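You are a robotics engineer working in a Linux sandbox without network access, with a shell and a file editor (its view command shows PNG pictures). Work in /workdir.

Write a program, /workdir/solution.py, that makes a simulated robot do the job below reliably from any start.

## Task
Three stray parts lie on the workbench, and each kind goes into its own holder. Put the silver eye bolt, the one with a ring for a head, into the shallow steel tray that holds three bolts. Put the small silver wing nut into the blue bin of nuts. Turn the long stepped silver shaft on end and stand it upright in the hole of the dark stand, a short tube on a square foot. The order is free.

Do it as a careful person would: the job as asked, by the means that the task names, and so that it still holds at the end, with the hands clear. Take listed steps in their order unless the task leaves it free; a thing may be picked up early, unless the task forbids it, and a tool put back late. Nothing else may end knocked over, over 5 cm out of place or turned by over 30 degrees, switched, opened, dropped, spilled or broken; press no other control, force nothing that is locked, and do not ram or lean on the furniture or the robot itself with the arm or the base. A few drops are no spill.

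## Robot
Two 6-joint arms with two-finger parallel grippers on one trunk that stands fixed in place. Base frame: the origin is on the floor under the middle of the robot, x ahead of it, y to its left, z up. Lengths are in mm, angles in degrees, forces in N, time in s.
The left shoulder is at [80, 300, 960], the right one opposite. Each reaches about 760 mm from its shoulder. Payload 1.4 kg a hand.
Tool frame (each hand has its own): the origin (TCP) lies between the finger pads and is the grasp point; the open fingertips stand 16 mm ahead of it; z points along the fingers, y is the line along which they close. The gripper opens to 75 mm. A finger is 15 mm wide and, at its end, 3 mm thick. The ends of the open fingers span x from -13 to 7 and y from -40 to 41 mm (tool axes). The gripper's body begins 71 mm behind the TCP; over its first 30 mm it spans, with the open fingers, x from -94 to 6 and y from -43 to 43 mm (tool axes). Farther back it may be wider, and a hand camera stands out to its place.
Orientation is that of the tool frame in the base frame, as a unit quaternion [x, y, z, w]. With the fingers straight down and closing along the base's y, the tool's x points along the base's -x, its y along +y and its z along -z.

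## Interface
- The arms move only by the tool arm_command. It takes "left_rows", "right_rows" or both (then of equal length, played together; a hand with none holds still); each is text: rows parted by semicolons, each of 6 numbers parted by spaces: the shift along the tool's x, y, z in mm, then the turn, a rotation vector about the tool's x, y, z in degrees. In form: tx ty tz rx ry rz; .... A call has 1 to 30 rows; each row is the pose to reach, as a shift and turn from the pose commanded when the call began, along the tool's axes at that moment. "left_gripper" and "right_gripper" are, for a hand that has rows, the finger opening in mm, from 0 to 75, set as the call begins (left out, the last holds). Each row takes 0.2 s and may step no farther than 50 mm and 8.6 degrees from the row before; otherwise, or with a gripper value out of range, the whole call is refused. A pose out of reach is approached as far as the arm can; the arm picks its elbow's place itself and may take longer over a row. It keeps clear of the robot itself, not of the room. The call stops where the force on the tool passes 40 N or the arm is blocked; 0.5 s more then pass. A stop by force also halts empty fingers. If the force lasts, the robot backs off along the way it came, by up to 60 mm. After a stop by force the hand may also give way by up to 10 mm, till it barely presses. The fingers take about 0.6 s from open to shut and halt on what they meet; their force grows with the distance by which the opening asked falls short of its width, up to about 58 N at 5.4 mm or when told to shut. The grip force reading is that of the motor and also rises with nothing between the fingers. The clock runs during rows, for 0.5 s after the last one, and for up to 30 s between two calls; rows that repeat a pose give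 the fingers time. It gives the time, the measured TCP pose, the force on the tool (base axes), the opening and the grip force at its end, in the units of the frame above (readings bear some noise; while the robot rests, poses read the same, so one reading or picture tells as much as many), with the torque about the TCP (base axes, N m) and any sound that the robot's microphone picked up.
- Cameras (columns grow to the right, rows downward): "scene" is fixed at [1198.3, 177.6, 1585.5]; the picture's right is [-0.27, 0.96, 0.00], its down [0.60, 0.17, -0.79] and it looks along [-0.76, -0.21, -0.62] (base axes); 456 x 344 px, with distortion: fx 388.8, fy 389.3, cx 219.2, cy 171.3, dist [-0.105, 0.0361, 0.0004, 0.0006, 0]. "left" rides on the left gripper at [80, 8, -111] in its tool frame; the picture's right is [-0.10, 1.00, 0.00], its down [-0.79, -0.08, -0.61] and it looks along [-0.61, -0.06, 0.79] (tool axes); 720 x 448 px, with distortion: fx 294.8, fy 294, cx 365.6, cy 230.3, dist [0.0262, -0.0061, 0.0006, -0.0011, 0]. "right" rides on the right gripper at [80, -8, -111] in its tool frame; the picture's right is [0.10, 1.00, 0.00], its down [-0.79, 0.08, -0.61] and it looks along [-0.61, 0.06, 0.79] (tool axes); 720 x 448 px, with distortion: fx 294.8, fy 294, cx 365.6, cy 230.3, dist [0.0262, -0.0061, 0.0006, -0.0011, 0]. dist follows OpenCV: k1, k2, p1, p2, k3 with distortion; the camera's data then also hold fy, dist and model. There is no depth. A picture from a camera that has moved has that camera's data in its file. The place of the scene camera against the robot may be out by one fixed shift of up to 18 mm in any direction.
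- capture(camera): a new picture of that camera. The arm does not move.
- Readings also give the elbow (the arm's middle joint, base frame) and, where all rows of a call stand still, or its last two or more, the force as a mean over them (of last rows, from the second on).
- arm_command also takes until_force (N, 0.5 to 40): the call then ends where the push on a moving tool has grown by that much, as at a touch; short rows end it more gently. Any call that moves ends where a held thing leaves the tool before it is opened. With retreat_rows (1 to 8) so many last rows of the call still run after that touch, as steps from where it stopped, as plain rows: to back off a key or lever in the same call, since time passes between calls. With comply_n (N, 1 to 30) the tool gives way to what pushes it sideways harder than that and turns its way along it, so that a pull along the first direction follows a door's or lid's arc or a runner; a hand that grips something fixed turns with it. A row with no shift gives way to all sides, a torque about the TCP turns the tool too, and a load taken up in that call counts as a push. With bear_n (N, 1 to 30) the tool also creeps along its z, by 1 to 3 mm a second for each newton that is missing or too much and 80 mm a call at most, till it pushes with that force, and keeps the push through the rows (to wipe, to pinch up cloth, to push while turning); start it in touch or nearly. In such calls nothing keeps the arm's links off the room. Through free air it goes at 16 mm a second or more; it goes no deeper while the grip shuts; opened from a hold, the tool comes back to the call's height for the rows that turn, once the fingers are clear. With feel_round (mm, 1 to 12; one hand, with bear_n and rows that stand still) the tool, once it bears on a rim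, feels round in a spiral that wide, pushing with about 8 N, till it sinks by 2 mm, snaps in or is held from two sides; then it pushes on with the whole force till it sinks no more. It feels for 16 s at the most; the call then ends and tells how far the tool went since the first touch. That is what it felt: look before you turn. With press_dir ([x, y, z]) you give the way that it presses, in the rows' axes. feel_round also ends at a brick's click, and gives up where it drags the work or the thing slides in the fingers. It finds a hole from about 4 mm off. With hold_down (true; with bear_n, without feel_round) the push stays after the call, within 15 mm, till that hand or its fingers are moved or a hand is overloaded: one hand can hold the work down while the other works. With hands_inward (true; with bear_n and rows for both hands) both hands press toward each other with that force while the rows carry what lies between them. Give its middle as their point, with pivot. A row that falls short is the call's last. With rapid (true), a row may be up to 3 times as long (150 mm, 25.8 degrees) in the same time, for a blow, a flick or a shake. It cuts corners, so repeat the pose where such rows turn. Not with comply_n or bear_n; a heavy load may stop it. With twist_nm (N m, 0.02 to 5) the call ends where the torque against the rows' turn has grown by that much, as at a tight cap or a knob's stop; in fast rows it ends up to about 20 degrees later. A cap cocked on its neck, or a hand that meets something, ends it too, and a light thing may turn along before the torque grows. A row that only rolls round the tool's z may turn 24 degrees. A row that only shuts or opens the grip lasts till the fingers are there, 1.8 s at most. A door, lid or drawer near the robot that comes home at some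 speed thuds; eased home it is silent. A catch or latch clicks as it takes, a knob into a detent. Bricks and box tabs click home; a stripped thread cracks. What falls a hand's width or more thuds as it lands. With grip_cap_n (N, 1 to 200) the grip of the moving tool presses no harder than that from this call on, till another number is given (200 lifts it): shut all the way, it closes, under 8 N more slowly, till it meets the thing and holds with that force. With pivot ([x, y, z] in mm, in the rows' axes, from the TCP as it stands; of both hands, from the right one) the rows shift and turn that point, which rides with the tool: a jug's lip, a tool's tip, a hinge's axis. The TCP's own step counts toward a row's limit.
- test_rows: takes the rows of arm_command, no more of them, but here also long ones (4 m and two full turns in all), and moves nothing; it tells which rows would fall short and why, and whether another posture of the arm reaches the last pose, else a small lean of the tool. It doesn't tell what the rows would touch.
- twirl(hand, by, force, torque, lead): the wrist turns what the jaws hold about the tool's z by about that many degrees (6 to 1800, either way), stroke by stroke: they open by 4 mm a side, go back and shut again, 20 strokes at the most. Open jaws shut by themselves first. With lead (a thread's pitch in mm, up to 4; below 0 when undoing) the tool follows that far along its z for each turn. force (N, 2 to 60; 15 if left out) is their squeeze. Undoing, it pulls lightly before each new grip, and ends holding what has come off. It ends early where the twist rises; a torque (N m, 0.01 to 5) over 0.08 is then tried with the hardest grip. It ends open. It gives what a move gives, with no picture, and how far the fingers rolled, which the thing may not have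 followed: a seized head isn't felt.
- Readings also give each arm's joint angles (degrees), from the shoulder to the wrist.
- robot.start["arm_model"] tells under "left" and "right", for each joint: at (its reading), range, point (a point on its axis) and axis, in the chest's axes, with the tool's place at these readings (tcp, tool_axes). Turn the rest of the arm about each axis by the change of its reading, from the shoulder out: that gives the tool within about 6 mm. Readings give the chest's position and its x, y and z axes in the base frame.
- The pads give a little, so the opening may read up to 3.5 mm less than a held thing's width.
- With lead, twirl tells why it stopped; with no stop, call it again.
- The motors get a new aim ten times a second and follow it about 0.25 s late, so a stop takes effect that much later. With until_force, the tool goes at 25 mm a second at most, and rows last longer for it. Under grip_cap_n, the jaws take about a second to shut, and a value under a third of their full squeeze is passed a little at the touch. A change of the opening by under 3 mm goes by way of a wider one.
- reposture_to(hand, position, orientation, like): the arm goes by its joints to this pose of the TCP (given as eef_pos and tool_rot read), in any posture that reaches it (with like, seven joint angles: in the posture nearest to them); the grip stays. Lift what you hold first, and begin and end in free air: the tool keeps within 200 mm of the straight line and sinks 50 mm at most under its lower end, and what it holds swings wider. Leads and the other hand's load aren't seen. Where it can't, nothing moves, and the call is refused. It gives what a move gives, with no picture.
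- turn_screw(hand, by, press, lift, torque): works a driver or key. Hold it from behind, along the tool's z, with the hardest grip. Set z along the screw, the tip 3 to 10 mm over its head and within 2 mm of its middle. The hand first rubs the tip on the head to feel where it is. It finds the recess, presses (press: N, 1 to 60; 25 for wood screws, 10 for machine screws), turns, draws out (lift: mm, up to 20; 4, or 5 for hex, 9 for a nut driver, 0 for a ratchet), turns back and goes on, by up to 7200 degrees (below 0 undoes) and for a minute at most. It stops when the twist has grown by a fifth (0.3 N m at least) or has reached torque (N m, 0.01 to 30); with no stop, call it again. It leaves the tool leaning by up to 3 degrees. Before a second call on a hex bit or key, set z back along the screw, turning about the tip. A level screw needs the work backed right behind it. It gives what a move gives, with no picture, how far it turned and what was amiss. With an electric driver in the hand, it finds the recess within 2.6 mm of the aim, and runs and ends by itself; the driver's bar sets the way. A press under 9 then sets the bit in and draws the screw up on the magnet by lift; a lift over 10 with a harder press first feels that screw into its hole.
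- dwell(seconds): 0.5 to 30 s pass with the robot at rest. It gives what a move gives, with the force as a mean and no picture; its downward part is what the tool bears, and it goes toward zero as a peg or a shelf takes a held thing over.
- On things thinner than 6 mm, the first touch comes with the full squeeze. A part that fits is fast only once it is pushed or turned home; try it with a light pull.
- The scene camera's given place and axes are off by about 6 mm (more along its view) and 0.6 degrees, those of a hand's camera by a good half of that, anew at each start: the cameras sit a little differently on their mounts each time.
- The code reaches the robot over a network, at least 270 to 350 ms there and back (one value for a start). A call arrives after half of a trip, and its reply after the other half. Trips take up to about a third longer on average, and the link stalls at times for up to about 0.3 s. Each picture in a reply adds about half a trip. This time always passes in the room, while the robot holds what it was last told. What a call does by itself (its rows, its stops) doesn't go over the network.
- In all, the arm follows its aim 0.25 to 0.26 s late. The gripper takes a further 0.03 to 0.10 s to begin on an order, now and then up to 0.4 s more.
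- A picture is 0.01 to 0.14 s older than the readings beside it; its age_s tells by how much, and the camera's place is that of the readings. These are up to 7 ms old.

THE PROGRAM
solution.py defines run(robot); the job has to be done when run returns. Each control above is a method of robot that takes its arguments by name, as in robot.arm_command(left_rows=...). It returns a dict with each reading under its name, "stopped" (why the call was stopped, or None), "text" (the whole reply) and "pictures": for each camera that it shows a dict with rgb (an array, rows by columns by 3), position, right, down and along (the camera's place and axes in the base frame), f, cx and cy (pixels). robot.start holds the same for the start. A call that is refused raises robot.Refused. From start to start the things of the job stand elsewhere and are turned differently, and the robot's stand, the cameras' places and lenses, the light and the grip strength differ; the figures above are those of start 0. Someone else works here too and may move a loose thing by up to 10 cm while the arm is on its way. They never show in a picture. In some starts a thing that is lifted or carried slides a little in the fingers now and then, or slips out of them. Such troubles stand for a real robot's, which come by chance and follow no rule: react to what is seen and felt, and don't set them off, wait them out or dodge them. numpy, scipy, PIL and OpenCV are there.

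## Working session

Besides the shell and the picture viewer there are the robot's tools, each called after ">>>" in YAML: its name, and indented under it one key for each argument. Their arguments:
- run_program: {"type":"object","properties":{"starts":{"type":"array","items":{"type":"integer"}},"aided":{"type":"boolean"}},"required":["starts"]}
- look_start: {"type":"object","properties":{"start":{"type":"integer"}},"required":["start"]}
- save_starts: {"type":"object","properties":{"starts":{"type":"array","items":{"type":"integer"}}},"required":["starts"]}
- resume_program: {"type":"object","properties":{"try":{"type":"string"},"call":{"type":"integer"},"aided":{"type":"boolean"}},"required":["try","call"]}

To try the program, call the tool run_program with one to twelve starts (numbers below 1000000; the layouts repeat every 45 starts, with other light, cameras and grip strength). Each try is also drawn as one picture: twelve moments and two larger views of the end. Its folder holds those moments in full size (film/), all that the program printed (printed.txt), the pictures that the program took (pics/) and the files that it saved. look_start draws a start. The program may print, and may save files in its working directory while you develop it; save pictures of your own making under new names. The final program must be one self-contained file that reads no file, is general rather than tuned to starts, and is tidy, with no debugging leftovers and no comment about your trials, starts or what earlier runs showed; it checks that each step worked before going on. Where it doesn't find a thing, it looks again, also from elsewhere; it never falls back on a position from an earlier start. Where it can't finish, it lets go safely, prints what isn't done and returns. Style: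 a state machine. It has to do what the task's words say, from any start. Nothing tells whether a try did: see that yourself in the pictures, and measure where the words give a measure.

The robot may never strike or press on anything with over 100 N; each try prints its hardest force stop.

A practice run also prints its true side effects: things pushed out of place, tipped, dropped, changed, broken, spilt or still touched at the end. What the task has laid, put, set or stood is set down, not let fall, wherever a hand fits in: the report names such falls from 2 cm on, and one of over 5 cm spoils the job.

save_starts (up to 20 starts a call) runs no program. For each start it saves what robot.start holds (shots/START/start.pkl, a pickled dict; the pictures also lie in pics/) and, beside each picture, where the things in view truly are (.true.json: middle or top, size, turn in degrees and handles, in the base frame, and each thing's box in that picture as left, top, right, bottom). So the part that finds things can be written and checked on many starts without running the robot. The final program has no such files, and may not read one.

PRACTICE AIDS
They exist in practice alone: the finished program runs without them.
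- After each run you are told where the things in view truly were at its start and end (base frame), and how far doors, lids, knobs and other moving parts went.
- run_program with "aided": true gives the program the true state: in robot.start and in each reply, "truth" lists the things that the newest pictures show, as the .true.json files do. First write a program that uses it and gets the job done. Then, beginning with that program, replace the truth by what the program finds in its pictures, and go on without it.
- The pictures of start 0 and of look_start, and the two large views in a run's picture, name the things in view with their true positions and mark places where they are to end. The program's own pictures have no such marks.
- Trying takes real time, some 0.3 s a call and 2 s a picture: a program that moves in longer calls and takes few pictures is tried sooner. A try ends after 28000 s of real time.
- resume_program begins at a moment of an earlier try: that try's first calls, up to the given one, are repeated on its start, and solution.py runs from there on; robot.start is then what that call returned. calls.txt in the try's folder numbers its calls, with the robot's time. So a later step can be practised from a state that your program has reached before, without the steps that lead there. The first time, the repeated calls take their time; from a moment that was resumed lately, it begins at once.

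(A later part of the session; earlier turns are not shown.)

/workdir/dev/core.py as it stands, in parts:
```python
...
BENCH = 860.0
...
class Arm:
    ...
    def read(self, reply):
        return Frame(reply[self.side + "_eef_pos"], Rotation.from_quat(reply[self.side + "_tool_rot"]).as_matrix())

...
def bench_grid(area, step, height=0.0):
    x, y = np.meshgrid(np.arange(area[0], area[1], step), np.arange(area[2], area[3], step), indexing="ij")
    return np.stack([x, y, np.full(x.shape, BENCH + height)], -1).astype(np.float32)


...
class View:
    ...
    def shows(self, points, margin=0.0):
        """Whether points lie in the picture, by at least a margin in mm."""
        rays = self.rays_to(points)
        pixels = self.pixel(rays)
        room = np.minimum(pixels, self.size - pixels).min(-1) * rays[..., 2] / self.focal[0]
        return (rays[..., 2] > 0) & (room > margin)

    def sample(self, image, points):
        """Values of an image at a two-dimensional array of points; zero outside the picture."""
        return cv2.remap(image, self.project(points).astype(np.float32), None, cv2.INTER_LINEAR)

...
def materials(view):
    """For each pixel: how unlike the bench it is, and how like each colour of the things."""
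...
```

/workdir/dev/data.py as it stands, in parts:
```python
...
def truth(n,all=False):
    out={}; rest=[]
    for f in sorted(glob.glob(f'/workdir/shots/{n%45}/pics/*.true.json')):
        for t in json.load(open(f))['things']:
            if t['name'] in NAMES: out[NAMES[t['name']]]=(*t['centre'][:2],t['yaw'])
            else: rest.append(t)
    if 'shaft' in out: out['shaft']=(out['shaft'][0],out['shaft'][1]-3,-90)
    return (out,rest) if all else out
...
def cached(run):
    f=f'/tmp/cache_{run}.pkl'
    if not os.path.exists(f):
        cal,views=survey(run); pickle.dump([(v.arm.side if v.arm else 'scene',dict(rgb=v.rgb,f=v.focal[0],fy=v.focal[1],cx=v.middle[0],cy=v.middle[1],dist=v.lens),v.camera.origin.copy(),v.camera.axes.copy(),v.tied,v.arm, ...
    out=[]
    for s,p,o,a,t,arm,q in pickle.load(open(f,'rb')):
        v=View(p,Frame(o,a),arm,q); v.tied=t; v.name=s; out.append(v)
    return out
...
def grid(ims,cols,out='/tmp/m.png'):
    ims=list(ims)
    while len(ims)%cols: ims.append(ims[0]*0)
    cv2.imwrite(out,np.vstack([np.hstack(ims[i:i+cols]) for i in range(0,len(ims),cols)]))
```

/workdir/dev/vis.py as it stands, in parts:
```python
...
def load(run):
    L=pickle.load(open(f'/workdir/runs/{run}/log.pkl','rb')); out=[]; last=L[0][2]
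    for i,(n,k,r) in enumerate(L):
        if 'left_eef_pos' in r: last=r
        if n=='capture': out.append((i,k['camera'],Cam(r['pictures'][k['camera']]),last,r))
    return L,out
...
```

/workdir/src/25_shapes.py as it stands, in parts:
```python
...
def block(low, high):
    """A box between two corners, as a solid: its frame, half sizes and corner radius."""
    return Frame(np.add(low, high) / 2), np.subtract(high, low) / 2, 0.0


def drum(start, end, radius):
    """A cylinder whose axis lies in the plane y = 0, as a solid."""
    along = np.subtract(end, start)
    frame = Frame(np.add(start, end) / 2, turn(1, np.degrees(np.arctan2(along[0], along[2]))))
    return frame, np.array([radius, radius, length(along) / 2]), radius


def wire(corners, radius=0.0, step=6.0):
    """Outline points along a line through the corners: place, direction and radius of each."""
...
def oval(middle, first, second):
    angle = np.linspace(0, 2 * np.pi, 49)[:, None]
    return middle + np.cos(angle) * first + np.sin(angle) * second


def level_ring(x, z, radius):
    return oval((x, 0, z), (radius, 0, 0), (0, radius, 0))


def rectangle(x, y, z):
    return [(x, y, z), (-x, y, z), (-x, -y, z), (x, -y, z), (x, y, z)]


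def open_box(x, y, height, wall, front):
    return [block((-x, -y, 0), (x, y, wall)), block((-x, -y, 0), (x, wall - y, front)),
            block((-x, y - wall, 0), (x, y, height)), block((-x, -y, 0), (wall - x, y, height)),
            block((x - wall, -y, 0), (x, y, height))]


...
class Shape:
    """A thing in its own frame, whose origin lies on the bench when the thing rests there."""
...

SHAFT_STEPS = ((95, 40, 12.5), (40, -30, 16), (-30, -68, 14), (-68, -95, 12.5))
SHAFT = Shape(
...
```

```bash
cd /workdir && cat src/40_things.py src/60_motion.py && cat dev/proxy.py dev/data.py dev/py build.py solution.py /tmp/f.py
```

```text
# ---------------------------------------------------------------- finding things

SEARCHED = (430, 920, -500, 420)
BLURS = (3.5, 1.6, 0.7)


@dataclass(eq=False)
class Thing:
    shape: Shape
    pose: Frame
    match: float = 0.0

    @property
    def centre(self):
        return self.pose.place(np.array([self.shape.centre], float))[..., 0, :]

    def distance(self, points):
        return self.shape.distance((points - self.pose.origin) @ self.pose.axes)

    def hides(self, points, eye):
        return self.shape.hides(*((place - self.pose.origin) @ self.pose.axes for place in (points, eye)))


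@lru_cache(maxsize=10)
def materials(view):
    """For each pixel: how unlike the bench it is, and how like each colour of the things."""
    colour = np.log(blur(view.rgb.astype(np.float32), 0.7) + 8)
    tone = np.dstack([colour.mean(-1), colour[..., 0] - colour[..., 2], np.ones_like(view.wood)])
    known = cv2.resize(tone * view.wood[..., None], None, fx=0.25, fy=0.25, interpolation=cv2.INTER_AREA)
    bench = cv2.resize(blur(known, 7) + 1e-3 * known.mean((0, 1)) + 1e-9, tuple(view.size))
    darker, cooler = (bench[..., i] / bench[..., 2] - tone[..., i] for i in (0, 1))
    glare = cv2.morphologyEx((view.rgb.min(-1) > 215).astype(np.uint8), cv2.MORPH_OPEN, np.ones((7, 7), np.uint8))
    strange = np.clip(np.hypot(darker / 0.4, cooler / 0.2) * 1.5 - 0.5, 0, 1) * (1 - glare)
    strange = cv2.morphologyEx(strange, cv2.MORPH_CLOSE, np.ones((3, 3), np.uint8))
    blue = np.clip((-tone[..., 1] - 0.25) / 0.2, 0, 1)
    grey = (1 - blue) * np.clip((0.2 + cooler) / 0.15, 0, 1)
    images = {"strange": strange, "blue": blue, "steel": grey * np.clip((1.9 - darker) / 0.5, 0, 1),
              "dark": grey * np.clip((darker - 0.5) / 0.3, 0, 1)}
    return {name: (1 + 254 * image).astype(np.uint8) for name, image in images.items()}


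@lru_cache(maxsize=10)
def edge_fields(view):
    """The picture's edges as unit vectors of twice their normal's angle, for each of BLURS."""
    colour = np.log(blur(view.rgb.astype(np.float32), 0.7) + 12)
    tone = np.dstack([colour.mean(-1), colour[..., 0] - colour[..., 2]])
    across, down = cv2.Sobel(tone, -1, 1, 0, scale=1 / 8), cv2.Sobel(tone, -1, 0, 1, scale=1 / 8)
    field = np.dstack([(across ** 2 - down ** 2).sum(-1), (2 * across * down).sum(-1)])
    field /= cv2.dilate(length(field), np.ones((3, 3), np.uint8))[..., None] + 0.04 ** 2
    return [(np.tanh(blur(field, sigma) * max(1, 0.7 * sigma)) * 127).astype(np.int8) for sigma in BLURS]


def contour(thing, view):
    """The points of a thing's outline that a view can see, in its frame, and their normals in the picture."""
    eye = (view.camera.origin - thing.pose.origin) @ thing.pose.axes
    places, along, radius = np.split(thing.shape.outline, [3, 6], 1)
    normal = np.cross(along, places - eye)
    points = places + normal / length(normal)[:, None] * radius
    shown = ~thing.shape.hides(points, eye)
    step = view.project(thing.pose.place(points + along)[shown]) - view.project(thing.pose.place(points[shown]))
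    angle = 2 * np.arctan2(step[:, 0], -step[:, 1])
    return points[shown], np.stack([np.cos(angle), np.sin(angle)], -1) * length(step)[:, None]


def slide(pose, change):
    """A pose moved in the plane of the bench by x, y and yaw."""
    return Frame(pose.origin + change * (1, 1, 0), turn(2, change[..., 2]) @ pose.axes)


def fit(thing, views, stages=(0, 1, 2), move=slide, size=6.0):
    """Moves a thing till its outline lies on the edges in the views; match tells how well it does in the best."""
    views = [view for view in views if view.shows(thing.centre, -thing.shape.reach / 2)]
    if not views:
        return Thing(thing.shape, thing.pose)
    for stage in stages:
        probes = move(thing.pose, np.vstack([np.zeros(3), np.eye(3)]))
        terms = []
        for view in views:
            points, normals = contour(thing, view)
            pixels = view.project(probes.place(points)).astype(np.float32).reshape(4, -1)
            field = edge_fields(view)[stage].astype(np.float32)
            terms.append((field, pixels[0], pixels[1:] - pixels[0], normals.ravel().astype(np.float32) / 127))

        def responses(changes):
            return np.array([
                cv2.remap(field, (start + changes.astype(np.float32) @ slope).reshape(len(changes), -1, 2), None,
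                          cv2.INTER_LINEAR).reshape(len(changes), -1) @ normals for field, start, slope, normals in terms])

        spread = size / 2.5 ** stage * np.array([1, 1, 80 / max(thing.shape.reach, 30)])
        tries = np.stack(table(*[(-1, -0.5, 0, 0.5, 1)] * 3), -1) * spread
        change = evolve(lambda changes: -responses(changes).sum(0), tries, spread / 2, 3, 4, 15)[0]
        each = responses(change[None])[:, 0] / [length(term[3].reshape(-1, 2)).sum() * 127 for term in terms]
        thing = Thing(thing.shape, move(thing.pose, change), float(np.sort(each)[-2:].mean()))
    return thing


def candidates(shape, views, others, area, count=10):
    """Places where the views leave room for a thing: none sees wood through it, but some do around it."""
    step = 3.0 if shape.reach > 60 else 2.0
    reach = np.arange(-int(shape.reach / step) - 5, int(shape.reach / step) + 6) * step
    yaws = np.arange(0, shape.period, np.clip(600 / shape.reach, 6, 20))
    points = bench_grid(area, step)
    score = np.zeros((len(yaws),) + points.shape[:2], np.float32)
    for level in shape.levels:
        points[..., 2] = BENCH + level
        strange, colour = (np.array([view.sample(materials(view)[name], points) for view in views])
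                           for name in ("strange", shape.colour))
        solid = (strange.sum(0, np.float32) / 255 / np.maximum((strange > 0).sum(0, np.float32), 1)) ** 2
        free = np.ones_like(solid)
        for other in others:
            free *= other.distance(points - (0, 0, level - min(other.shape.levels))) > 3
        body, around = solid * colour.max(0) / 255 * free, solid * free
        for sheet, yaw in zip(score, yaws):
            x, y = np.meshgrid(reach, reach, indexing="ij")
            gap = shape.distance(np.stack([x, y, np.full_like(x, level)], -1) @ turn(2, yaw))
            inside, band = gap <= 0, (gap > 2) & (gap < 9)
            sheet += cv2.filter2D(body, -1, inside / inside.sum()) - cv2.filter2D(around, -1, band / band.sum())
    found = []
    for _ in range(count):
        k, i, j = np.unravel_index(score.argmax(), score.shape)
        if score[k, i, j] < 0.15 * len(shape.levels):
            break
        found.append(Thing(shape, on_bench(*points[i, j, :2], yaws[k]), score[k, i, j]))
        alike = abs((yaws - yaws[k] + shape.period / 2) % shape.period - shape.period / 2) < 25
        near = int(max(8, shape.reach / 5) / step)
        score[alike, max(i - near, 0):i + near + 1, max(j - near, 0):j + near + 1] = 0
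    return found


def find(shapes, views, others=(), area=SEARCHED):
    """The best match for a thing anywhere in an area of the bench, or None."""
    found = [fit(thing, views, (0, 1)) for shape in shapes for thing in candidates(shape, views, others, area)]
    found = [fit(thing, views, (1, 2)) for thing in sorted(found, key=lambda thing: -thing.match)[:3]]
    return sorted(found, key=lambda thing: -thing.match)
# ---------------------------------------------------------------- moving

OPEN = 75.0


class Hand:
    """Drives one soft arm along joint paths, leading it by what a load pulls it down."""

    STIFFNESS = np.radians([80, 80, 80, 10, 10, 10]) * 1000
    FRICTION = np.array([0.25, 0.7, -0.5, -0.45, -0.35, 0.33])

    def __init__(self, robot, side):
        self.robot, self.side = robot, side
        self.arm = Arm(robot.start, side)
        self.reply = robot.start
        self.command = self.arm.read(self.reply)
        self.goal = self.q
        self.trim = np.zeros(6)
        self.weight, self.weight_at = 0.0, np.zeros(3)

    @property
    def q(self):
        return self.arm.joints(self.arm.read(self.reply))

    @property
    def tool(self):
        return self.arm.true_tool(self.q)

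    @property
    def width(self):
        return self.reply[self.side + "_gripper_width"]

    def sag(self, q):
        """Degrees by which each joint gives way to each newton of the load."""
        load = Frame(self.weight_at)
        moved = self.arm.tool(q[..., None, :] + 0.01 * np.eye(6)) @ load
        drop = (self.arm.tool(q) @ load).origin[..., 2:] - moved.origin[..., 2]
        return drop / np.radians(0.01) / self.STIFFNESS

    def play(self, aims, opening=None):
        """Sends joint vectors as rows; False if the robot stopped on the way."""
        aims = np.clip(aims, self.arm.limits[:, 0] + 0.3, self.arm.limits[:, 1] - 0.3)
        options = {} if opening is None else {self.side + "_gripper": float(opening)}
        for first in range(0, len(aims), 30):
            poses = self.arm.tool(aims[first:first + 30])
            rows = self.command.inverse() @ poses
            text = "; ".join(" ".join(f"{value:.3f}" for value in row) for row in np.c_[rows.origin, spin_of(rows.axes)])
            self.reply = self.robot.arm_command(**{self.side + "_rows": text}, **options)
            self.command, options = poses[-1], {}
            if self.reply["stopped"]:
                self.command, self.goal = self.arm.read(self.reply), self.q
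                self.trim = self.weight * self.sag(self.q)
                return False
        return True

    def spaced(self, corners, step):
        """Joint vectors along straight joint moves through the corners, one for each row."""
        rows = []
        for first, second in zip(corners, corners[1:]):
            tools = self.arm.tool(np.linspace(first, second, 9))
            change = tools[:-1].change_to(tools[1:])
            count = 8 * max(length(change[:, :3]).max() / step, length(change[:, 3:]).max() / min(7, step / 3))
            rows.extend(np.linspace(first, second, int(count) + 2)[1:])
        return np.array(rows)

    def aim(self, q):
        return q + self.trim - self.weight * self.sag(q)

    def follow(self, path, step=35, opening=None):
        """Moves through joint vectors, at most step mm a row; False if stopped on the way."""
        aims = self.spaced([self.arm.joints(self.command), *self.aim(self.spaced([self.goal, *path], step))], step + 5)
        self.goal = path[-1]
        return self.play(np.vstack([aims, aims[-1]]), opening)

    def tremble(self, swings):
        """A dying tremor about the aim, which frees the joints from their friction."""
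        return self.play(self.aim(self.goal) + np.outer(swings, self.FRICTION))
import pickle,time,sys,numpy as np
class Proxy:
    def __init__(s,robot):
        s.r=robot; s.start=robot.start; s.Refused=robot.Refused; s.LOG=[('start',{},robot.start)]; s.f=open('calls.log','w'); s.t=time.time()
    def note(s,*a):
        with np.printoptions(precision=1,suppress=True,linewidth=200): print(*a,file=s.f,flush=True)
    def __getattr__(s,name):
        def call(**k):
            t=time.time()
            try: r=getattr(s.r,name)(**k)
            except s.Refused as e: s.note(name,'REFUSED',e); raise
            s.LOG.append((name,k,dict(r)))
            h='left' if ('left_rows' in k or k.get('hand')=='left') else 'right'
            if name=='capture': s.note(f'#{len(s.LOG)-1}',name,k['camera'],f'cpu {t-s.t:.1f}')
            else:
                extra=[l for l in r['text'].split('\n') if not l.startswith(('time','left_','right_','chest','left joints','right joints'))]
                s.note(f'#{len(s.LOG)-1}',name[:5],h[0],'n',k.get(h+'_rows','').count(';')+1,{a:b for a,b in k.items() if 'rows' not in a and a not in('orientation','like')},'t',r.get('time'),f'cpu {t-s.t:.1f}','pos',r.get(h+'_eef_pos'),'F',r.get(h+'_wrist_force'),'w',r.get(h+'_gripper_width'),r.get(h+'_grasp_force'),*extra)
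            s.t=time.time()
            return r
        return call
    def save(s): pickle.dump(s.LOG,open('log.pkl','wb'))
import sys,pickle,json,os,glob,time; sys.path.insert(0,'/workdir/dev')
from core import *
np.set_printoptions(precision=1,suppress=True,linewidth=200)
NAMES={'eye bolt':'bolt','wing nut':'nut','layshaft':'shaft','bolt tray':'tray','parts bin':'bin','shaft stand':'stand'}
def truth(n,all=False):
    out={}; rest=[]
    for f in sorted(glob.glob(f'/workdir/shots/{n%45}/pics/*.true.json')):
        for t in json.load(open(f))['things']:
            if t['name'] in NAMES: out[NAMES[t['name']]]=(*t['centre'][:2],t['yaw'])
            else: rest.append(t)
    if 'shaft' in out: out['shaft']=(out['shaft'][0],out['shaft'][1]-3,-90)
    return (out,rest) if all else out
def survey(run,upto=None,verbose=False):
    L=pickle.load(open(f'/workdir/runs/{run}/log.pkl','rb')); st=L[0][2]
    arms={s:Arm(st,s) for s in SIDES}; pic=st['pictures']['scene']; cal=Calibration(arms.values(),View(pic,camera_frame(pic))); last=st; views=[cal.scene]
    for n,k,r in L[1:upto]:
        if n!='capture':
            if 'left_eef_pos' in r: last=r
            continue
        c=k['camera']
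        if c=='scene': views.append(View(r['pictures'][c],cal.scene.camera)); continue
        a=arms[c]; q=a.joints(a.read(last)); v=View(r['pictures'][c],a.true_tool(q)@a.seat(),a,q); t=time.time(); cal.add(v,last[c+'_gripper_width']>74); views.append(v)
        if verbose: print(c,v.tied,round(time.time()-t,1))
    for v in views:
        if v.arm is None: v.camera=cal.scene.camera
        elif not v.tied: v.camera=v.arm.true_tool(v.q)@v.arm.seat()
    return cal,views
def cached(run):
    f=f'/tmp/cache_{run}.pkl'
    if not os.path.exists(f):
        cal,views=survey(run); pickle.dump([(v.arm.side if v.arm else 'scene',dict(rgb=v.rgb,f=v.focal[0],fy=v.focal[1],cx=v.middle[0],cy=v.middle[1],dist=v.lens),v.camera.origin.copy(),v.camera.axes.copy(),v.tied,v.arm,v.q) for v in views],open(f,'wb'))
    out=[]
    for s,p,o,a,t,arm,q in pickle.load(open(f,'rb')):
        v=View(p,Frame(o,a),arm,q); v.tied=t; v.name=s; out.append(v)
    return out
def crop(v,point,mm,px=200,img=None,marks=()):
    """upright, look-at crop"""
    z=np.array(point)-v.camera.origin; d=length(z); z=z/d; x=np.cross(z,UP); x/=length(x); y=np.cross(z,x)
    g=(np.arange(px)-px/2+.5)*mm/px; P=point+g[None,:,None]*x+g[:,None,None]*y
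    im=cv2.remap(v.rgb if img is None else img,v.project(P).astype(np.float32),None,cv2.INTER_CUBIC); im=np.ascontiguousarray(im[...,::-1])
    for pts,col in marks:
        r=np.reshape(pts,(-1,3))-v.camera.origin; u=np.c_[r@x,r@y]/(r@z)[:,None]*d*px/mm+px/2
        for a,b in u: cv2.circle(im,(int(a),int(b)),1 if px>250 else 0,col,-1)
    return im
def sees(v,p):
    u=v.project(np.array(p,float)); return 5<u[0]<v.size[0]-5 and 5<u[1]<(v.size[1]-5 if v.arm is None else 300)
def grid(ims,cols,out='/tmp/m.png'):
    ims=list(ims)
    while len(ims)%cols: ims.append(ims[0]*0)
    cv2.imwrite(out,np.vstack([np.hstack(ims[i:i+cols]) for i in range(0,len(ims),cols)]))
#!/bin/bash
PYTHONPATH=/workdir/dev:$PYTHONPATH OMP_NUM_THREADS=1 OPENBLAS_NUM_THREADS=1 exec python "$@"
import glob,sys
text='\n\n'.join(open(f).read().strip('\n')+'\n' for f in sorted(glob.glob('/workdir/src/*.py')))
open('/workdir/dev/core.py','w').write(text)
if 'final' in sys.argv: open('/workdir/solution.py','w').write(text)
import sys; sys.path.insert(0,'/workdir/dev')
from core import *
from proxy import Proxy
def aim(h,x,y,z,tilt,roll,az=None):
    az=np.degrees(np.arctan2(y-h.arm.base[1],x-h.arm.base[0])) if az is None else az
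    return Frame((x,y,z),turn(2,az)@turn(1,180-tilt)@turn(2,roll))
def run(robot):
    P=Proxy(robot)
    try: go(P)
    finally: P.save()
def go(P):
    H={s:Hand(P,s) for s in SIDES}; out=open('id.txt','w')
    for side,m in (('left',1),('right',-1)):
        h=H[side]; h.follow([h.arm.joints(Frame(h.tool.origin+(-40,0,110),h.tool.axes@turn(1,-6)))])
        for v in ((440,300*m,1080,32,0),(440,130*m,1080,34,0),(540,140*m,1080,42,-70*m),(560,260*m,1080,42,80*m)):
            h.follow([h.arm.joints(aim(h,*v))]); P.capture(camera=side)
        h.follow([h.arm.joints(aim(h,380,330*m,1080,25,0))])
    P.capture(camera='scene')
    if not EXP: return
    h=H['left']; rng=np.random.default_rng(int(abs(h.q[2]*1e3)))
    V={'none':[0,0],'slow':[2,2,-1.7,-1.7,1.4,1.4,-1.1,-1.1,.8,.8,-.5,-.5,0],'fast':[2.4,-2.2,2,-1.8,1.6,-1.4,1.2,-1,.7,-.4,0],'short':[2.2,-1.9,1.5,-1.1,.6,0]}
    for k in range(12):
        name=list(V)[k%4]; r=rng.uniform(480,620)
        T=aim(h,60+r,rng.uniform(250,400),rng.uniform(940,980),20+(r-480)*.22,rng.uniform(-60,60)); h.trim*=0
        h.follow([h.arm.joints(T)]); e=[T.change_to(h.arm.tool(h.q))[:3]]
        for j in range(4):
            if j or name=='none':
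                h.trim+=0.8*(h.goal-h.arm.joints(T.shifted(e[-1])))
            h.tremble(V[name]); e.append(T.change_to(h.arm.tool(h.q))[:3])
        print(name,*np.round(np.ravel(e),1),file=out,flush=True)
EXP=1
from data import *
SH=dict(bin=BIN,stand=STAND,shaft=SHAFT,tray=TRAY,bolt=BOLT,nut=NUT)
def err(t,T):
    p=t.shape.period; return np.r_[t.pose.origin[:2]-T[:2],(t.pose.yaw-T[2]+p/2)%p-p/2]
for run in sys.argv[1:]:
    n=int(run.split('start')[1]); V=cached(run)[1:10]; T=truth(n); others=[]
    for k,s in SH.items():
        t=time.time(); C=candidates(s,V,others,SEARCHED); t1=time.time(); F=find([s],V,others); t2=time.time()
        rank=[i for i,c in enumerate(C) if length(err(c,T[k])[:2])<18 and abs(err(c,T[k])[2])<25]
        wrong=[f.match for f in F if length(f.pose.origin-F[0].pose.origin)>10 or abs(err(f,T[k])[2]-err(F[0],T[k])[2])>20]
        print(n,f'{k:6s}','rank',rank[:1],'%.2f'%C[rank[0]].match if rank else '',err(F[0],T[k]),'match %.2f'%F[0].match,'next',np.round(wrong[:1],2).tolist(),'t %.1f'%(t2-t1),flush=True)
        others.append(F[0])
```

View /workdir/start0/pics/000_scene.png

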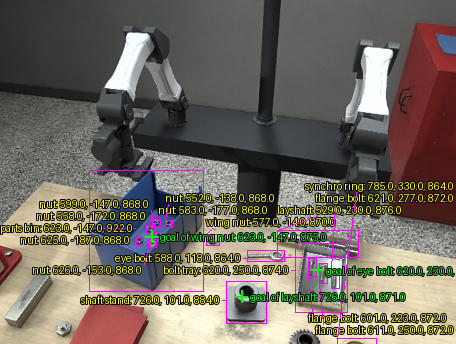

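```bash
cd /workdir; ls runs | tr '\n' ' '; ls /tmp/cache* ; python - <<'E'
import json
d=json.load(open('/workdir/shots/0/pics/000_scene.true.json'))
for t in d['things']: print(t)
E
```

```text
003_start0 004_start0 004_start4 005_start0 005_start13 005_start4 006_start0 007_start0 008_start0 008_start1 008_start2 008_start3 008_start4 008_start5 008_start6 008_start7 /tmp/cache_008_start0.pkl
/tmp/cache_008_start1.pkl
/tmp/cache_008_start2.pkl
/tmp/cache_008_start3.pkl
/tmp/cache_008_start4.pkl
/tmp/cache_008_start5.pkl
/tmp/cache_008_start6.pkl
/tmp/cache_008_start7.pkl
{'name': 'eye bolt', 'centre': [588.0, 118.0, 864.0], 'size': [85.0, 32.0, 8.0], 'yaw': -73.0, 'tilt': 0, 'foot_top_z': [860.0, 868.0], 'box': [247, 250, 284, 261]}
{'name': 'bolt tray', 'centre': [620.0, 250.0, 874.0], 'size': [150.0, 100.0, 28.0], 'yaw': 0.0, 'tilt': 0, 'foot_top_z': [860.0, 888.0], 'box': [295, 243, 347, 312]}
{'name': 'wing nut', 'centre': [577.0, -14.0, 870.0], 'size': [38.0, 12.0, 19.0], 'yaw': 73.0, 'tilt': 0, 'foot_top_z': [860.0, 879.0], 'box': [206, 234, 219, 245]}
{'name': 'parts bin', 'centre': [623.0, -147.0, 922.0], 'size': [150.0, 235.0, 125.0], 'yaw': -101.0, 'tilt': 0, 'foot_top_z': [860.0, 985.0], 'handles': [[510.0, -126.0, 925.0]], 'box': [89, 170, 203, 291]}
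{'name': 'layshaft', 'centre': [529.0, 230.0, 876.0], 'size': [32.0, 32.0, 190.0], 'yaw': -94.0, 'tilt': 90, 'foot_top_z': [860.0, 892.0], 'box': [277, 230, 358, 257]}
{'name': 'shaft stand', 'centre': [726.0, 101.0, 884.0], 'size': [80.0, 80.0, 48.0], 'yaw': -78.0, 'tilt': 0, 'foot_top_z': [860.0, 908.0], 'box': [226, 281, 266, 323]}
{'name': 'nut', 'centre': [558.0, -172.0, 868.0], 'size': [20.0, 17.0, 8.0], 'yaw': -55.0, 'tilt': 0, 'foot_top_z': [864.0, 872.0], 'box': [152, 219, 160, 226]}
{'name': 'flange bolt', 'centre': [601.0, 223.0, 872.0], 'size': [40.0, 16.0, 19.0], 'yaw': 0.0, 'tilt': 8, 'foot_top_z': [860.0, 884.0], 'box': [308, 258, 316, 276]}
{'name': 'flange bolt', 'centre': [611.0, 250.0, 872.0], 'size': [40.0, 16.0, 19.0], 'yaw': 0.0, 'tilt': 8, 'foot_top_z': [860.0, 884.0], 'box': [319, 263, 327, 283]}
{'name': 'nut', 'centre': [583.0, -177.0, 868.0], 'size': [20.0, 17.0, 8.0], 'yaw': 14.0, 'tilt': 0, 'foot_top_z': [864.0, 872.0], 'box': [146, 225, 154, 233]}
{'name': 'flange bolt', 'centre': [621.0, 277.0, 872.0], 'size': [40.0, 16.0, 19.0], 'yaw': 0.0, 'tilt': 8, 'foot_top_z': [860.0, 884.0], 'box': [331, 269, 339, 288]}
{'name': 'nut', 'centre': [552.0, -138.0, 868.0], 'size': [20.0, 17.0, 8.0], 'yaw': -78.0, 'tilt': 0, 'foot_top_z': [864.0, 872.0], 'box': [165, 220, 172, 227]}
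{'name': 'nut', 'centre': [599.0, -147.0, 868.0], 'size': [20.0, 17.0, 8.0], 'yaw': -9.0, 'tilt': 0, 'foot_top_z': [864.0, 872.0], 'box': [155, 232, 163, 239]}
{'name': 'nut', 'centre': [625.0, -187.0, 868.0], 'size': [20.0, 17.0, 8.0], 'yaw': 83.0, 'tilt': 0, 'foot_top_z': [864.0, 872.0], 'box': [136, 237, 143, 245]}
{'name': 'nut', 'centre': [626.0, -153.0, 868.0], 'size': [20.0, 17.0, 8.0], 'yaw': 60.0, 'tilt': 0, 'foot_top_z': [864.0, 872.0], 'box': [148, 239, 156, 247]}
{'name': 'synchro ring', 'centre': [785.0, 330.0, 864.0], 'size': [68.0, 71.0, 8.0], 'yaw': -90.0, 'tilt': 0, 'foot_top_z': [860.0, 868.0], 'box': [337, 338, 376, 357]}
```

```bash
cd /workdir && cat > /tmp/a.py <<'E'
from data import *
V=cached('008_start3')
ims=[cv2.resize(v.rgb[:300,:,::-1] if v.arm else v.rgb[...,::-1],(720,300)) for v in V[1:9]]
grid(ims,2)
E
dev/py /tmp/a.py
```

```text
(no output)
```

View /tmp/m.png

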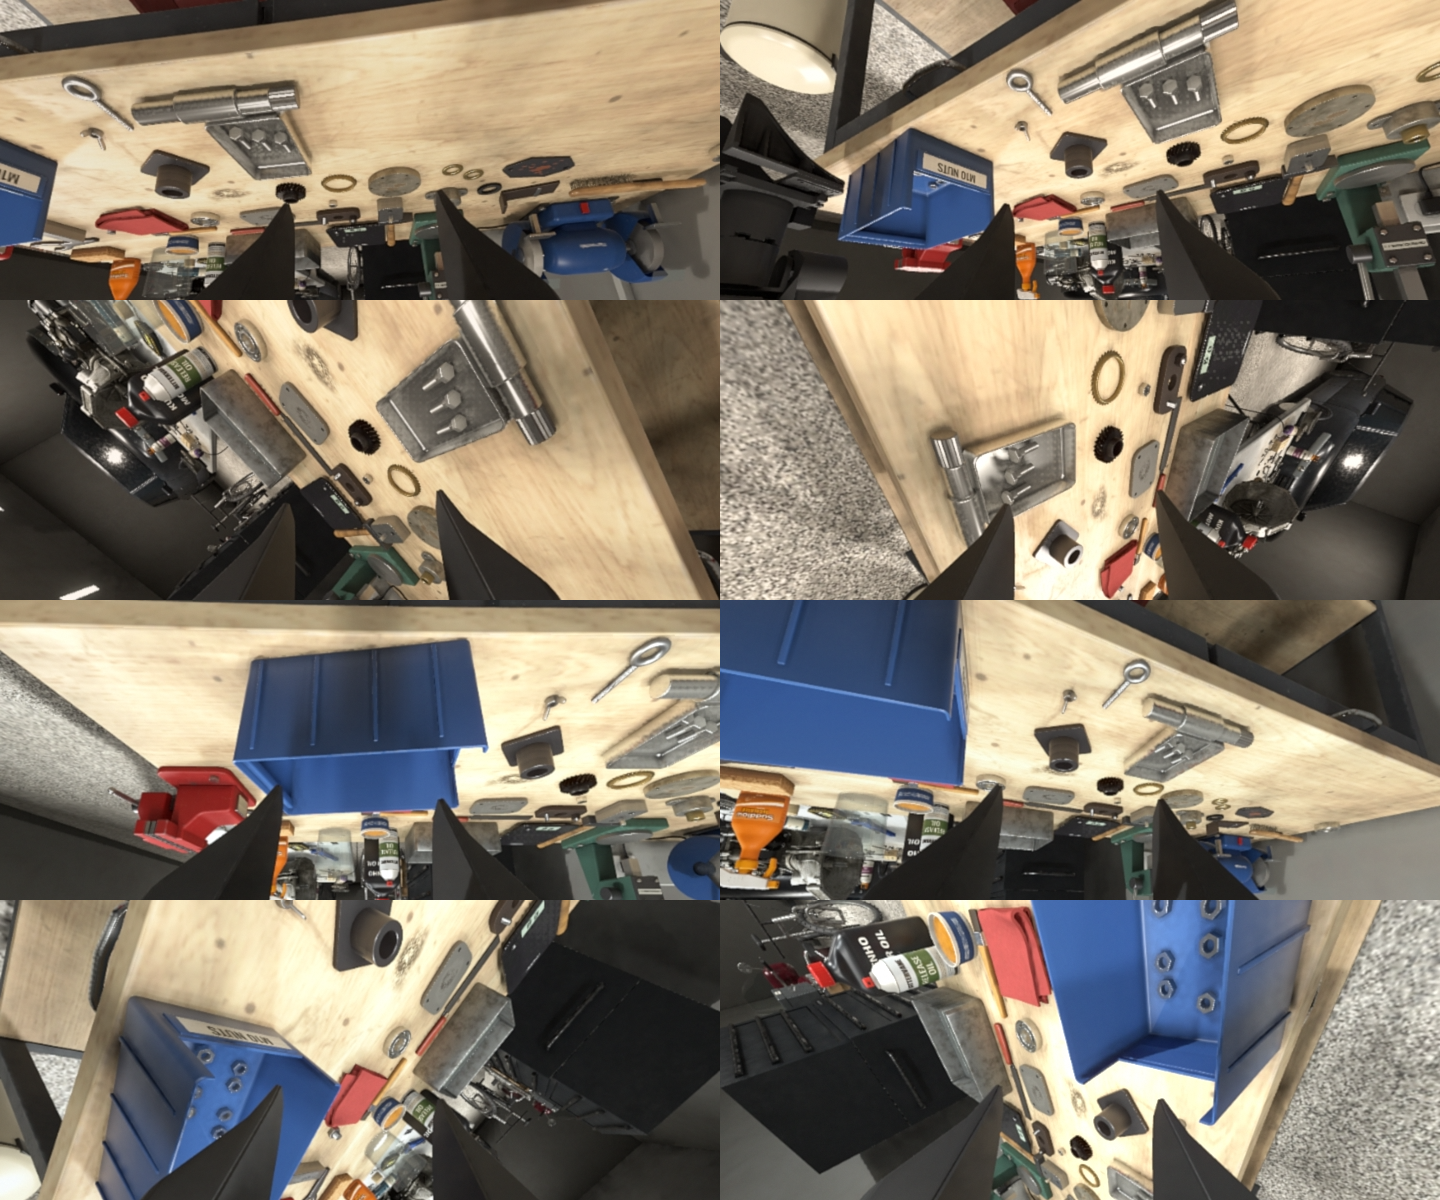

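```bash
cd /workdir && python - <<'E'
s=open('src/25_shapes.py').read()
i=s.index('SHAFT_STEPS =')
s=s[:i]+'''SHAFT_STEPS = ((95, 42.5, 12.5), (42.5, -27, 16), (-27, -95, 12.5))
SHAFT = Shape(
    "shaft", [drum((a, 0, 16), (b, 0, 16), r) for a, b, r in SHAFT_STEPS],
    np.vstack([wire([(a, 0, 16), (b, 0, 16)], r, 8) for a, b, r in SHAFT_STEPS]
              + [wire(oval((x, 0, 16), (0, r, 0), (0, 0, r)), step=5)
                 for x, r in ((95, 11.5), (42.5, 16), (-27, 16), (-65, 12.5), (-95, 11.5))]),
    "steel", 360, (16,), (2.6, 0, 16), 8.7)
BOLT = Shape(
    "eye bolt", [drum((-26.3, 0, 0), (-26.3, 0, 8), 16.2), drum((-12, 0, 4), (42.5, 0, 4), 4)],
    np.vstack([wire(level_ring(-26.3, 4, 12.6), 3.7, 4), wire([(-9, 0, 4), (42.5, 0, 4)], 4.1, 4),
               wire(oval((42.5, 0, 4), (0, 3.5, 0), (0, 0, 3.5)), step=2)]),
    "steel", 360, (4,), (-7.5, 0, 4))
NUT = Shape(
    "wing nut", [drum((0, 0, 0), (0, 0, 10), 6.5)] + [drum((5 * s, 0, 6), (17.5 * s, 0, 18), 2.5) for s in (1, -1)],
    np.vstack([wire([(0, 0, 1), (0, 0, 8)], 7, 2), wire(level_ring(0, 0, 6.7), step=2), wire(level_ring(0, 9.2, 3.8), step=2)]
              + [wire(oval((12 * s, 0, 12), (5.5 * s, 0, 5.5), (-3 * s, 0, 3.1))[np.r_[32:49, :17]], step=2) for s in (1, -1)]),
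    "steel", 180, (5,), (0, 0, 7))
TRAY = Shape(
    "tray", open_box(75, 50, 28, 2, 28),
    np.vstack([wire(rectangle(73, 49, 28), step=8), wire(rectangle(70, 47, 2), step=8)]),
    "steel", 180, (1,))
BIN = Shape(
    "bin", open_box(74, 116, 125, 4, 68),
    np.vstack([wire([(71, 115, 0), (-71, 115, 0), (-71, -113, 0), (71, -113, 0), (71, 115, 0)], step=14),
               wire([(-73, -115, 68), (73, -115, 68)], step=8),
               wire([(-71, -113, 0), (-73, -113, 125), (-73, 116, 125), (73, 116, 125), (73, -113, 125), (71, -113, 0)], step=10)]
              + [wire([(71 * s, 115, 0), (73 * s, 116, 125)], step=10) for s in (1, -1)]),
    "blue", 360, (2,))
STAND = Shape(
    "stand", [block((-40, -40, 0), (40, 40, 8)), drum((0, 0, 0), (0, 0, 48), 24)],
    np.vstack([wire(rectangle(39, 39, z)) for z in (0, 7)] + [wire([(0, 0, 8), (0, 0, 47.5)], 23.5, 4)]
              + [wire(level_ring(0, 47.5, r), step=4) for r in (23.5, 13.8)]),
    "dark", 90, (4, 40))
'''
open('src/25_shapes.py','w').write(s)
d=open('dev/data.py').read().replace("out['shaft'][1]-3,-90","out['shaft'][1],-90")
open('dev/data.py','w').write(d)
E
python build.py; cat > /tmp/a.py <<'E'
from data import *
# mosaic of wood votes for bench-edge detection
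ims=[]
for n in range(8):
    V=cached(f'008_start{n}')[1:10]; P=bench_grid((340,940,-600,600),4)
    wood=sum(v.sample(v.wood,P) for v in V); seen=sum(v.shows(P)*1. for v in V)
    T=truth(n); im=cv2.cvtColor((255*np.clip(wood/np.maximum(seen,1)*1.5,0,1)).astype(np.uint8),cv2.COLOR_GRAY2BGR)
    e=int((T['shaft'][0]-53-340)/4); im[e,::4]=(0,0,255)
    ims.append(cv2.resize(im,None,fx=2,fy=2,interpolation=cv2.INTER_NEAREST))
grid(ims,2)
E
dev/py /tmp/a.py
```

```text
(no output)
```

View /tmp/m.png

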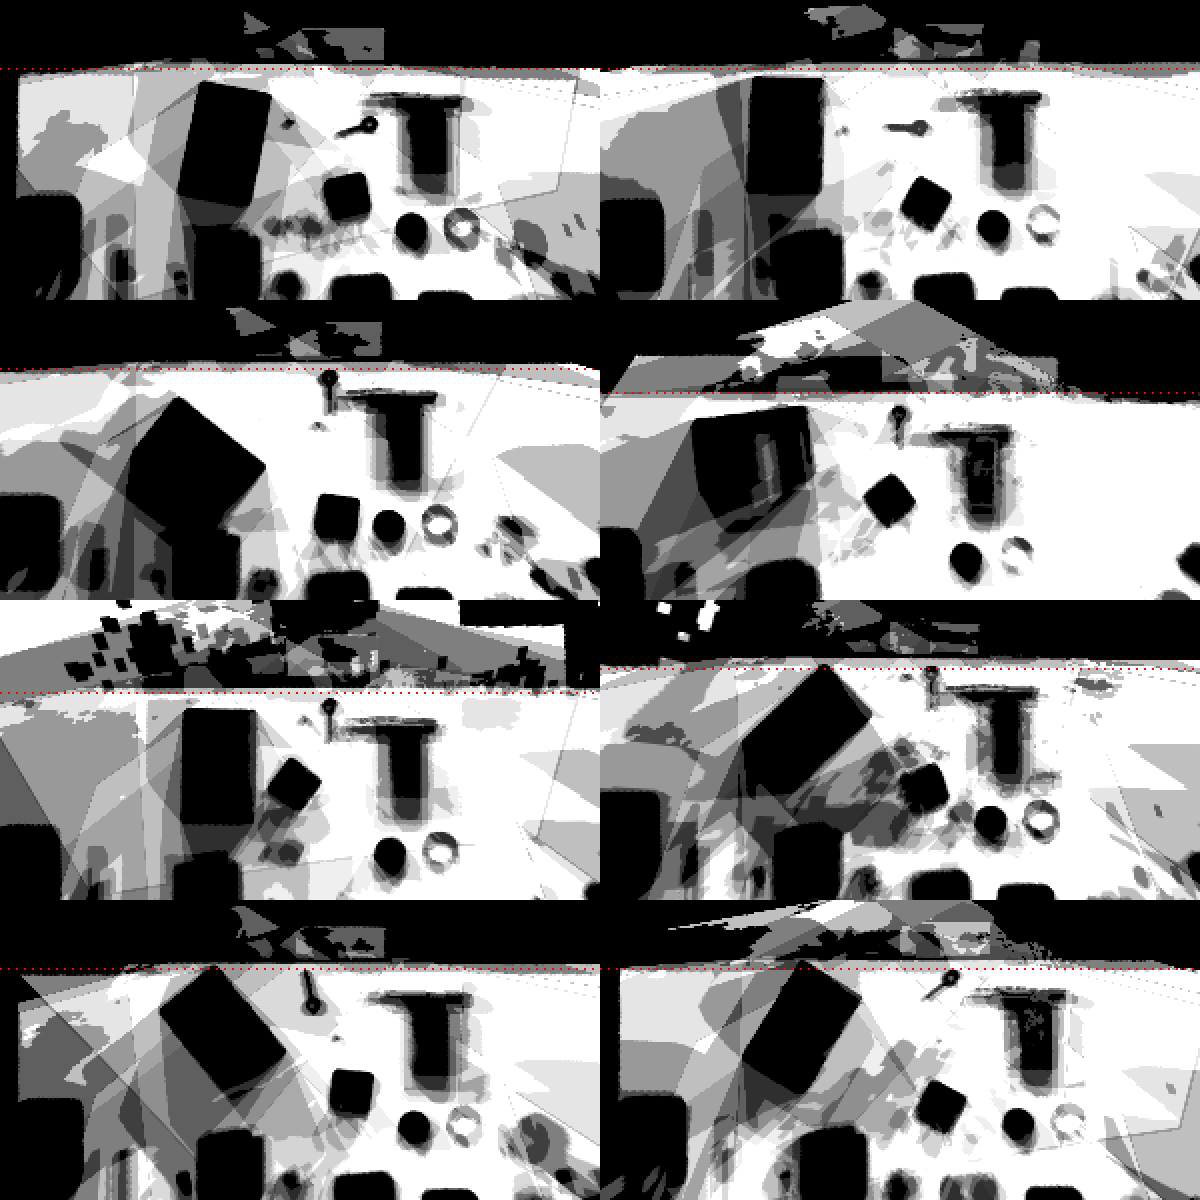

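```bash
cd /workdir && sed -i 's/SH=dict(bin=BIN,stand=STAND,shaft=SHAFT,tray=TRAY/SH=dict(bin=BIN,stand=STAND,tray=TRAY,shaft=SHAFT/' /tmp/f.py && sed -i 's/area, count=10/area, count=16/' src/40_things.py && python build.py && cp /tmp/f.py dev/f.py && (dev/py /tmp/f.py 008_start{0..3} > /tmp/o1 & dev/py /tmp/f.py 008_start{4..7} > /tmp/o2; wait; sort -k2,2 -k1,1 /tmp/o1 /tmp/o2)
```

```text
0 bin    rank [1] 0.49 [ 0.7 -5.4 -0.2] match 0.45 next [0.36] t 2.9
1 bin    rank [1] 0.53 [ 0.1  4.8 -0.2] match 0.48 next [0.34] t 3.0
2 bin    rank [1] 0.45 [-2.1 -2.4 -0.7] match 0.49 next [0.38] t 2.8
3 bin    rank []  [14.3  2.1  0.4] match 0.46 next [0.36] t 2.7
4 bin    rank [1] 0.49 [ 6.  -1.1 -0. ] match 0.47 next [0.35] t 2.8
5 bin    rank [0] 0.51 [-9.   0.2  0.1] match 0.46 next [0.4] t 2.6
6 bin    rank [3] 0.41 [-0.4 -2.6 -0. ] match 0.46 next [0.37] t 2.6
7 bin    rank [2] 0.43 [-3.   3.5  0.4] match 0.46 next [0.35] t 2.5
0 bolt   rank [0] 0.72 [ 4.5 -5.7 -0.2] match 0.41 next [] t 1.6
1 bolt   rank [0] 0.79 [0.6 4.1 0.4] match 0.42 next [] t 1.4
2 bolt   rank [0] 0.72 [-0.7 -2.2 -1.2] match 0.35 next [] t 1.5
3 bolt   rank [0] 0.66 [15.6  1.   0.6] match 0.39 next [] t 1.4
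4 bolt   rank [0] 0.74 [ 5.9 -2.   0.1] match 0.41 next [] t 1.6
5 bolt   rank [0] 0.68 [-9.2  0.7 -0.2] match 0.37 next [] t 1.3
6 bolt   rank [0] 0.66 [ 1.8 -2.8 -0.9] match 0.42 next [] t 1.4
7 bolt   rank [0] 0.74 [-4.8  4.4 -0.4] match 0.41 next [0.3] t 1.4
0 nut    rank [6] 0.51 [ 2.6 -4.8 -3.8] match 0.32 next [0.22] t 1.4
1 nut    rank [5] 0.61 [ 0.6  4.7 -8.9] match 0.30 next [0.21] t 1.2
2 nut    rank [4] 0.62 [-1.1 -3.  -2. ] match 0.30 next [] t 1.1
3 nut    rank [2] 0.71 [15.5  1.3  6.6] match 0.32 next [0.2] t 1.3
4 nut    rank [2] 0.68 [ 5.6 -2.   3.4] match 0.33 next [0.19] t 1.4
5 nut    rank [2] 0.67 [-9.9  0.9  0.3] match 0.32 next [] t 1.1
6 nut    rank [3] 0.68 [ 0.5 -3.4  7.7] match 0.30 next [] t 1.3
7 nut    rank [1] 0.73 [-5.3  4.3  1.9] match 0.34 next [] t 1.2
0 shaft  rank [1] 0.58 [ 6.7 -5.7 -0.7] match 0.30 next [0.19] t 1.8
1 shaft  rank [4] 0.40 [0.6 3.4 0.6] match 0.32 next [0.19] t 1.4
2 shaft  rank [1] 0.50 [ 0.2 -3.1 -0. ] match 0.31 next [0.2] t 1.4
3 shaft  rank []  [17.  -0.1  0.1] match 0.28 next [0.23] t 1.6
4 shaft  rank [0] 0.59 [ 5.9 -2.3  0.2] match 0.30 next [0.17] t 1.7
5 shaft  rank [1] 0.47 [-8.4  0.7 -0. ] match 0.32 next [0.2] t 1.5
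6 shaft  rank [1] 0.46 [ 1.6 -3.4  0. ] match 0.32 next [0.2] t 1.8
7 shaft  rank [1] 0.45 [-4.5  4.1  0.3] match 0.31 next [0.19] t 1.7
0 stand  rank [0] 1.08 [ 3.5 -7.6  0.1] match 0.47 next [] t 1.2
1 stand  rank [0] 1.21 [-0.1  4.8  0.3] match 0.45 next [] t 1.4
2 stand  rank [0] 1.09 [-1.7 -3.5  0.1] match 0.44 next [] t 1.2
3 stand  rank [0] 1.35 [15.   1.1 -0.3] match 0.44 next [] t 1.3
4 stand  rank [0] 1.00 [ 5.5 -1.6  1. ] match 0.44 next [] t 1.3
5 stand  rank [0] 0.97 [-9.7  0.  -0.4] match 0.45 next [] t 1.4
6 stand  rank [0] 1.12 [ 0.5 -3.2 -0.3] match 0.47 next [] t 1.2
7 stand  rank [0] 1.06 [-4.3  4.3 -0.3] match 0.47 next [] t 1.5
0 tray   rank []  [ 5.2 -6.3 -0.8] match 0.43 next [0.27] t 0.9
1 tray   rank []  [ 272.3 -105.8   77. ] match 0.22 next [0.21] t 1.0
2 tray   rank []  [ 301.5 -120.3  -88. ] match 0.24 next [] t 1.1
3 tray   rank [3] 0.38 [14.2 -0.2  0.2] match 0.42 next [] t 1.3
4 tray   rank [10] 0.33 [ 3.9 -1.7  0.1] match 0.42 next [] t 1.2
5 tray   rank []  [317.3 221.3  79.1] match 0.23 next [0.2] t 1.0
6 tray   rank []  [ 272.8 -125.3   83.2] match 0.26 next [0.25] t 0.9
7 tray   rank []  [ 301.9 -110.5  -83.1] match 0.23 next [0.22] t 1.0
```

```bash
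cd /workdir && cat > /tmp/a.py <<'E'
from data import *
ims=[]
for n in (1,3,5,6):
    V=cached(f'008_start{n}')[1:10]; P=bench_grid((430,920,-300,420),2)
    for level in (1,16,28):
        P[...,2]=BENCH+level
        strange,colour=(np.array([v.sample(materials(v)[k],P) for v in V]) for k in ('strange','steel'))
        solid=(strange.sum(0,np.float32)/255/np.maximum((strange>0).sum(0,np.float32),1))**2
        ims.append(cv2.cvtColor((solid*colour.max(0)).astype(np.uint8),cv2.COLOR_GRAY2BGR))
grid(ims,3)
E
dev/py /tmp/a.py
```

```text
(no output)
```

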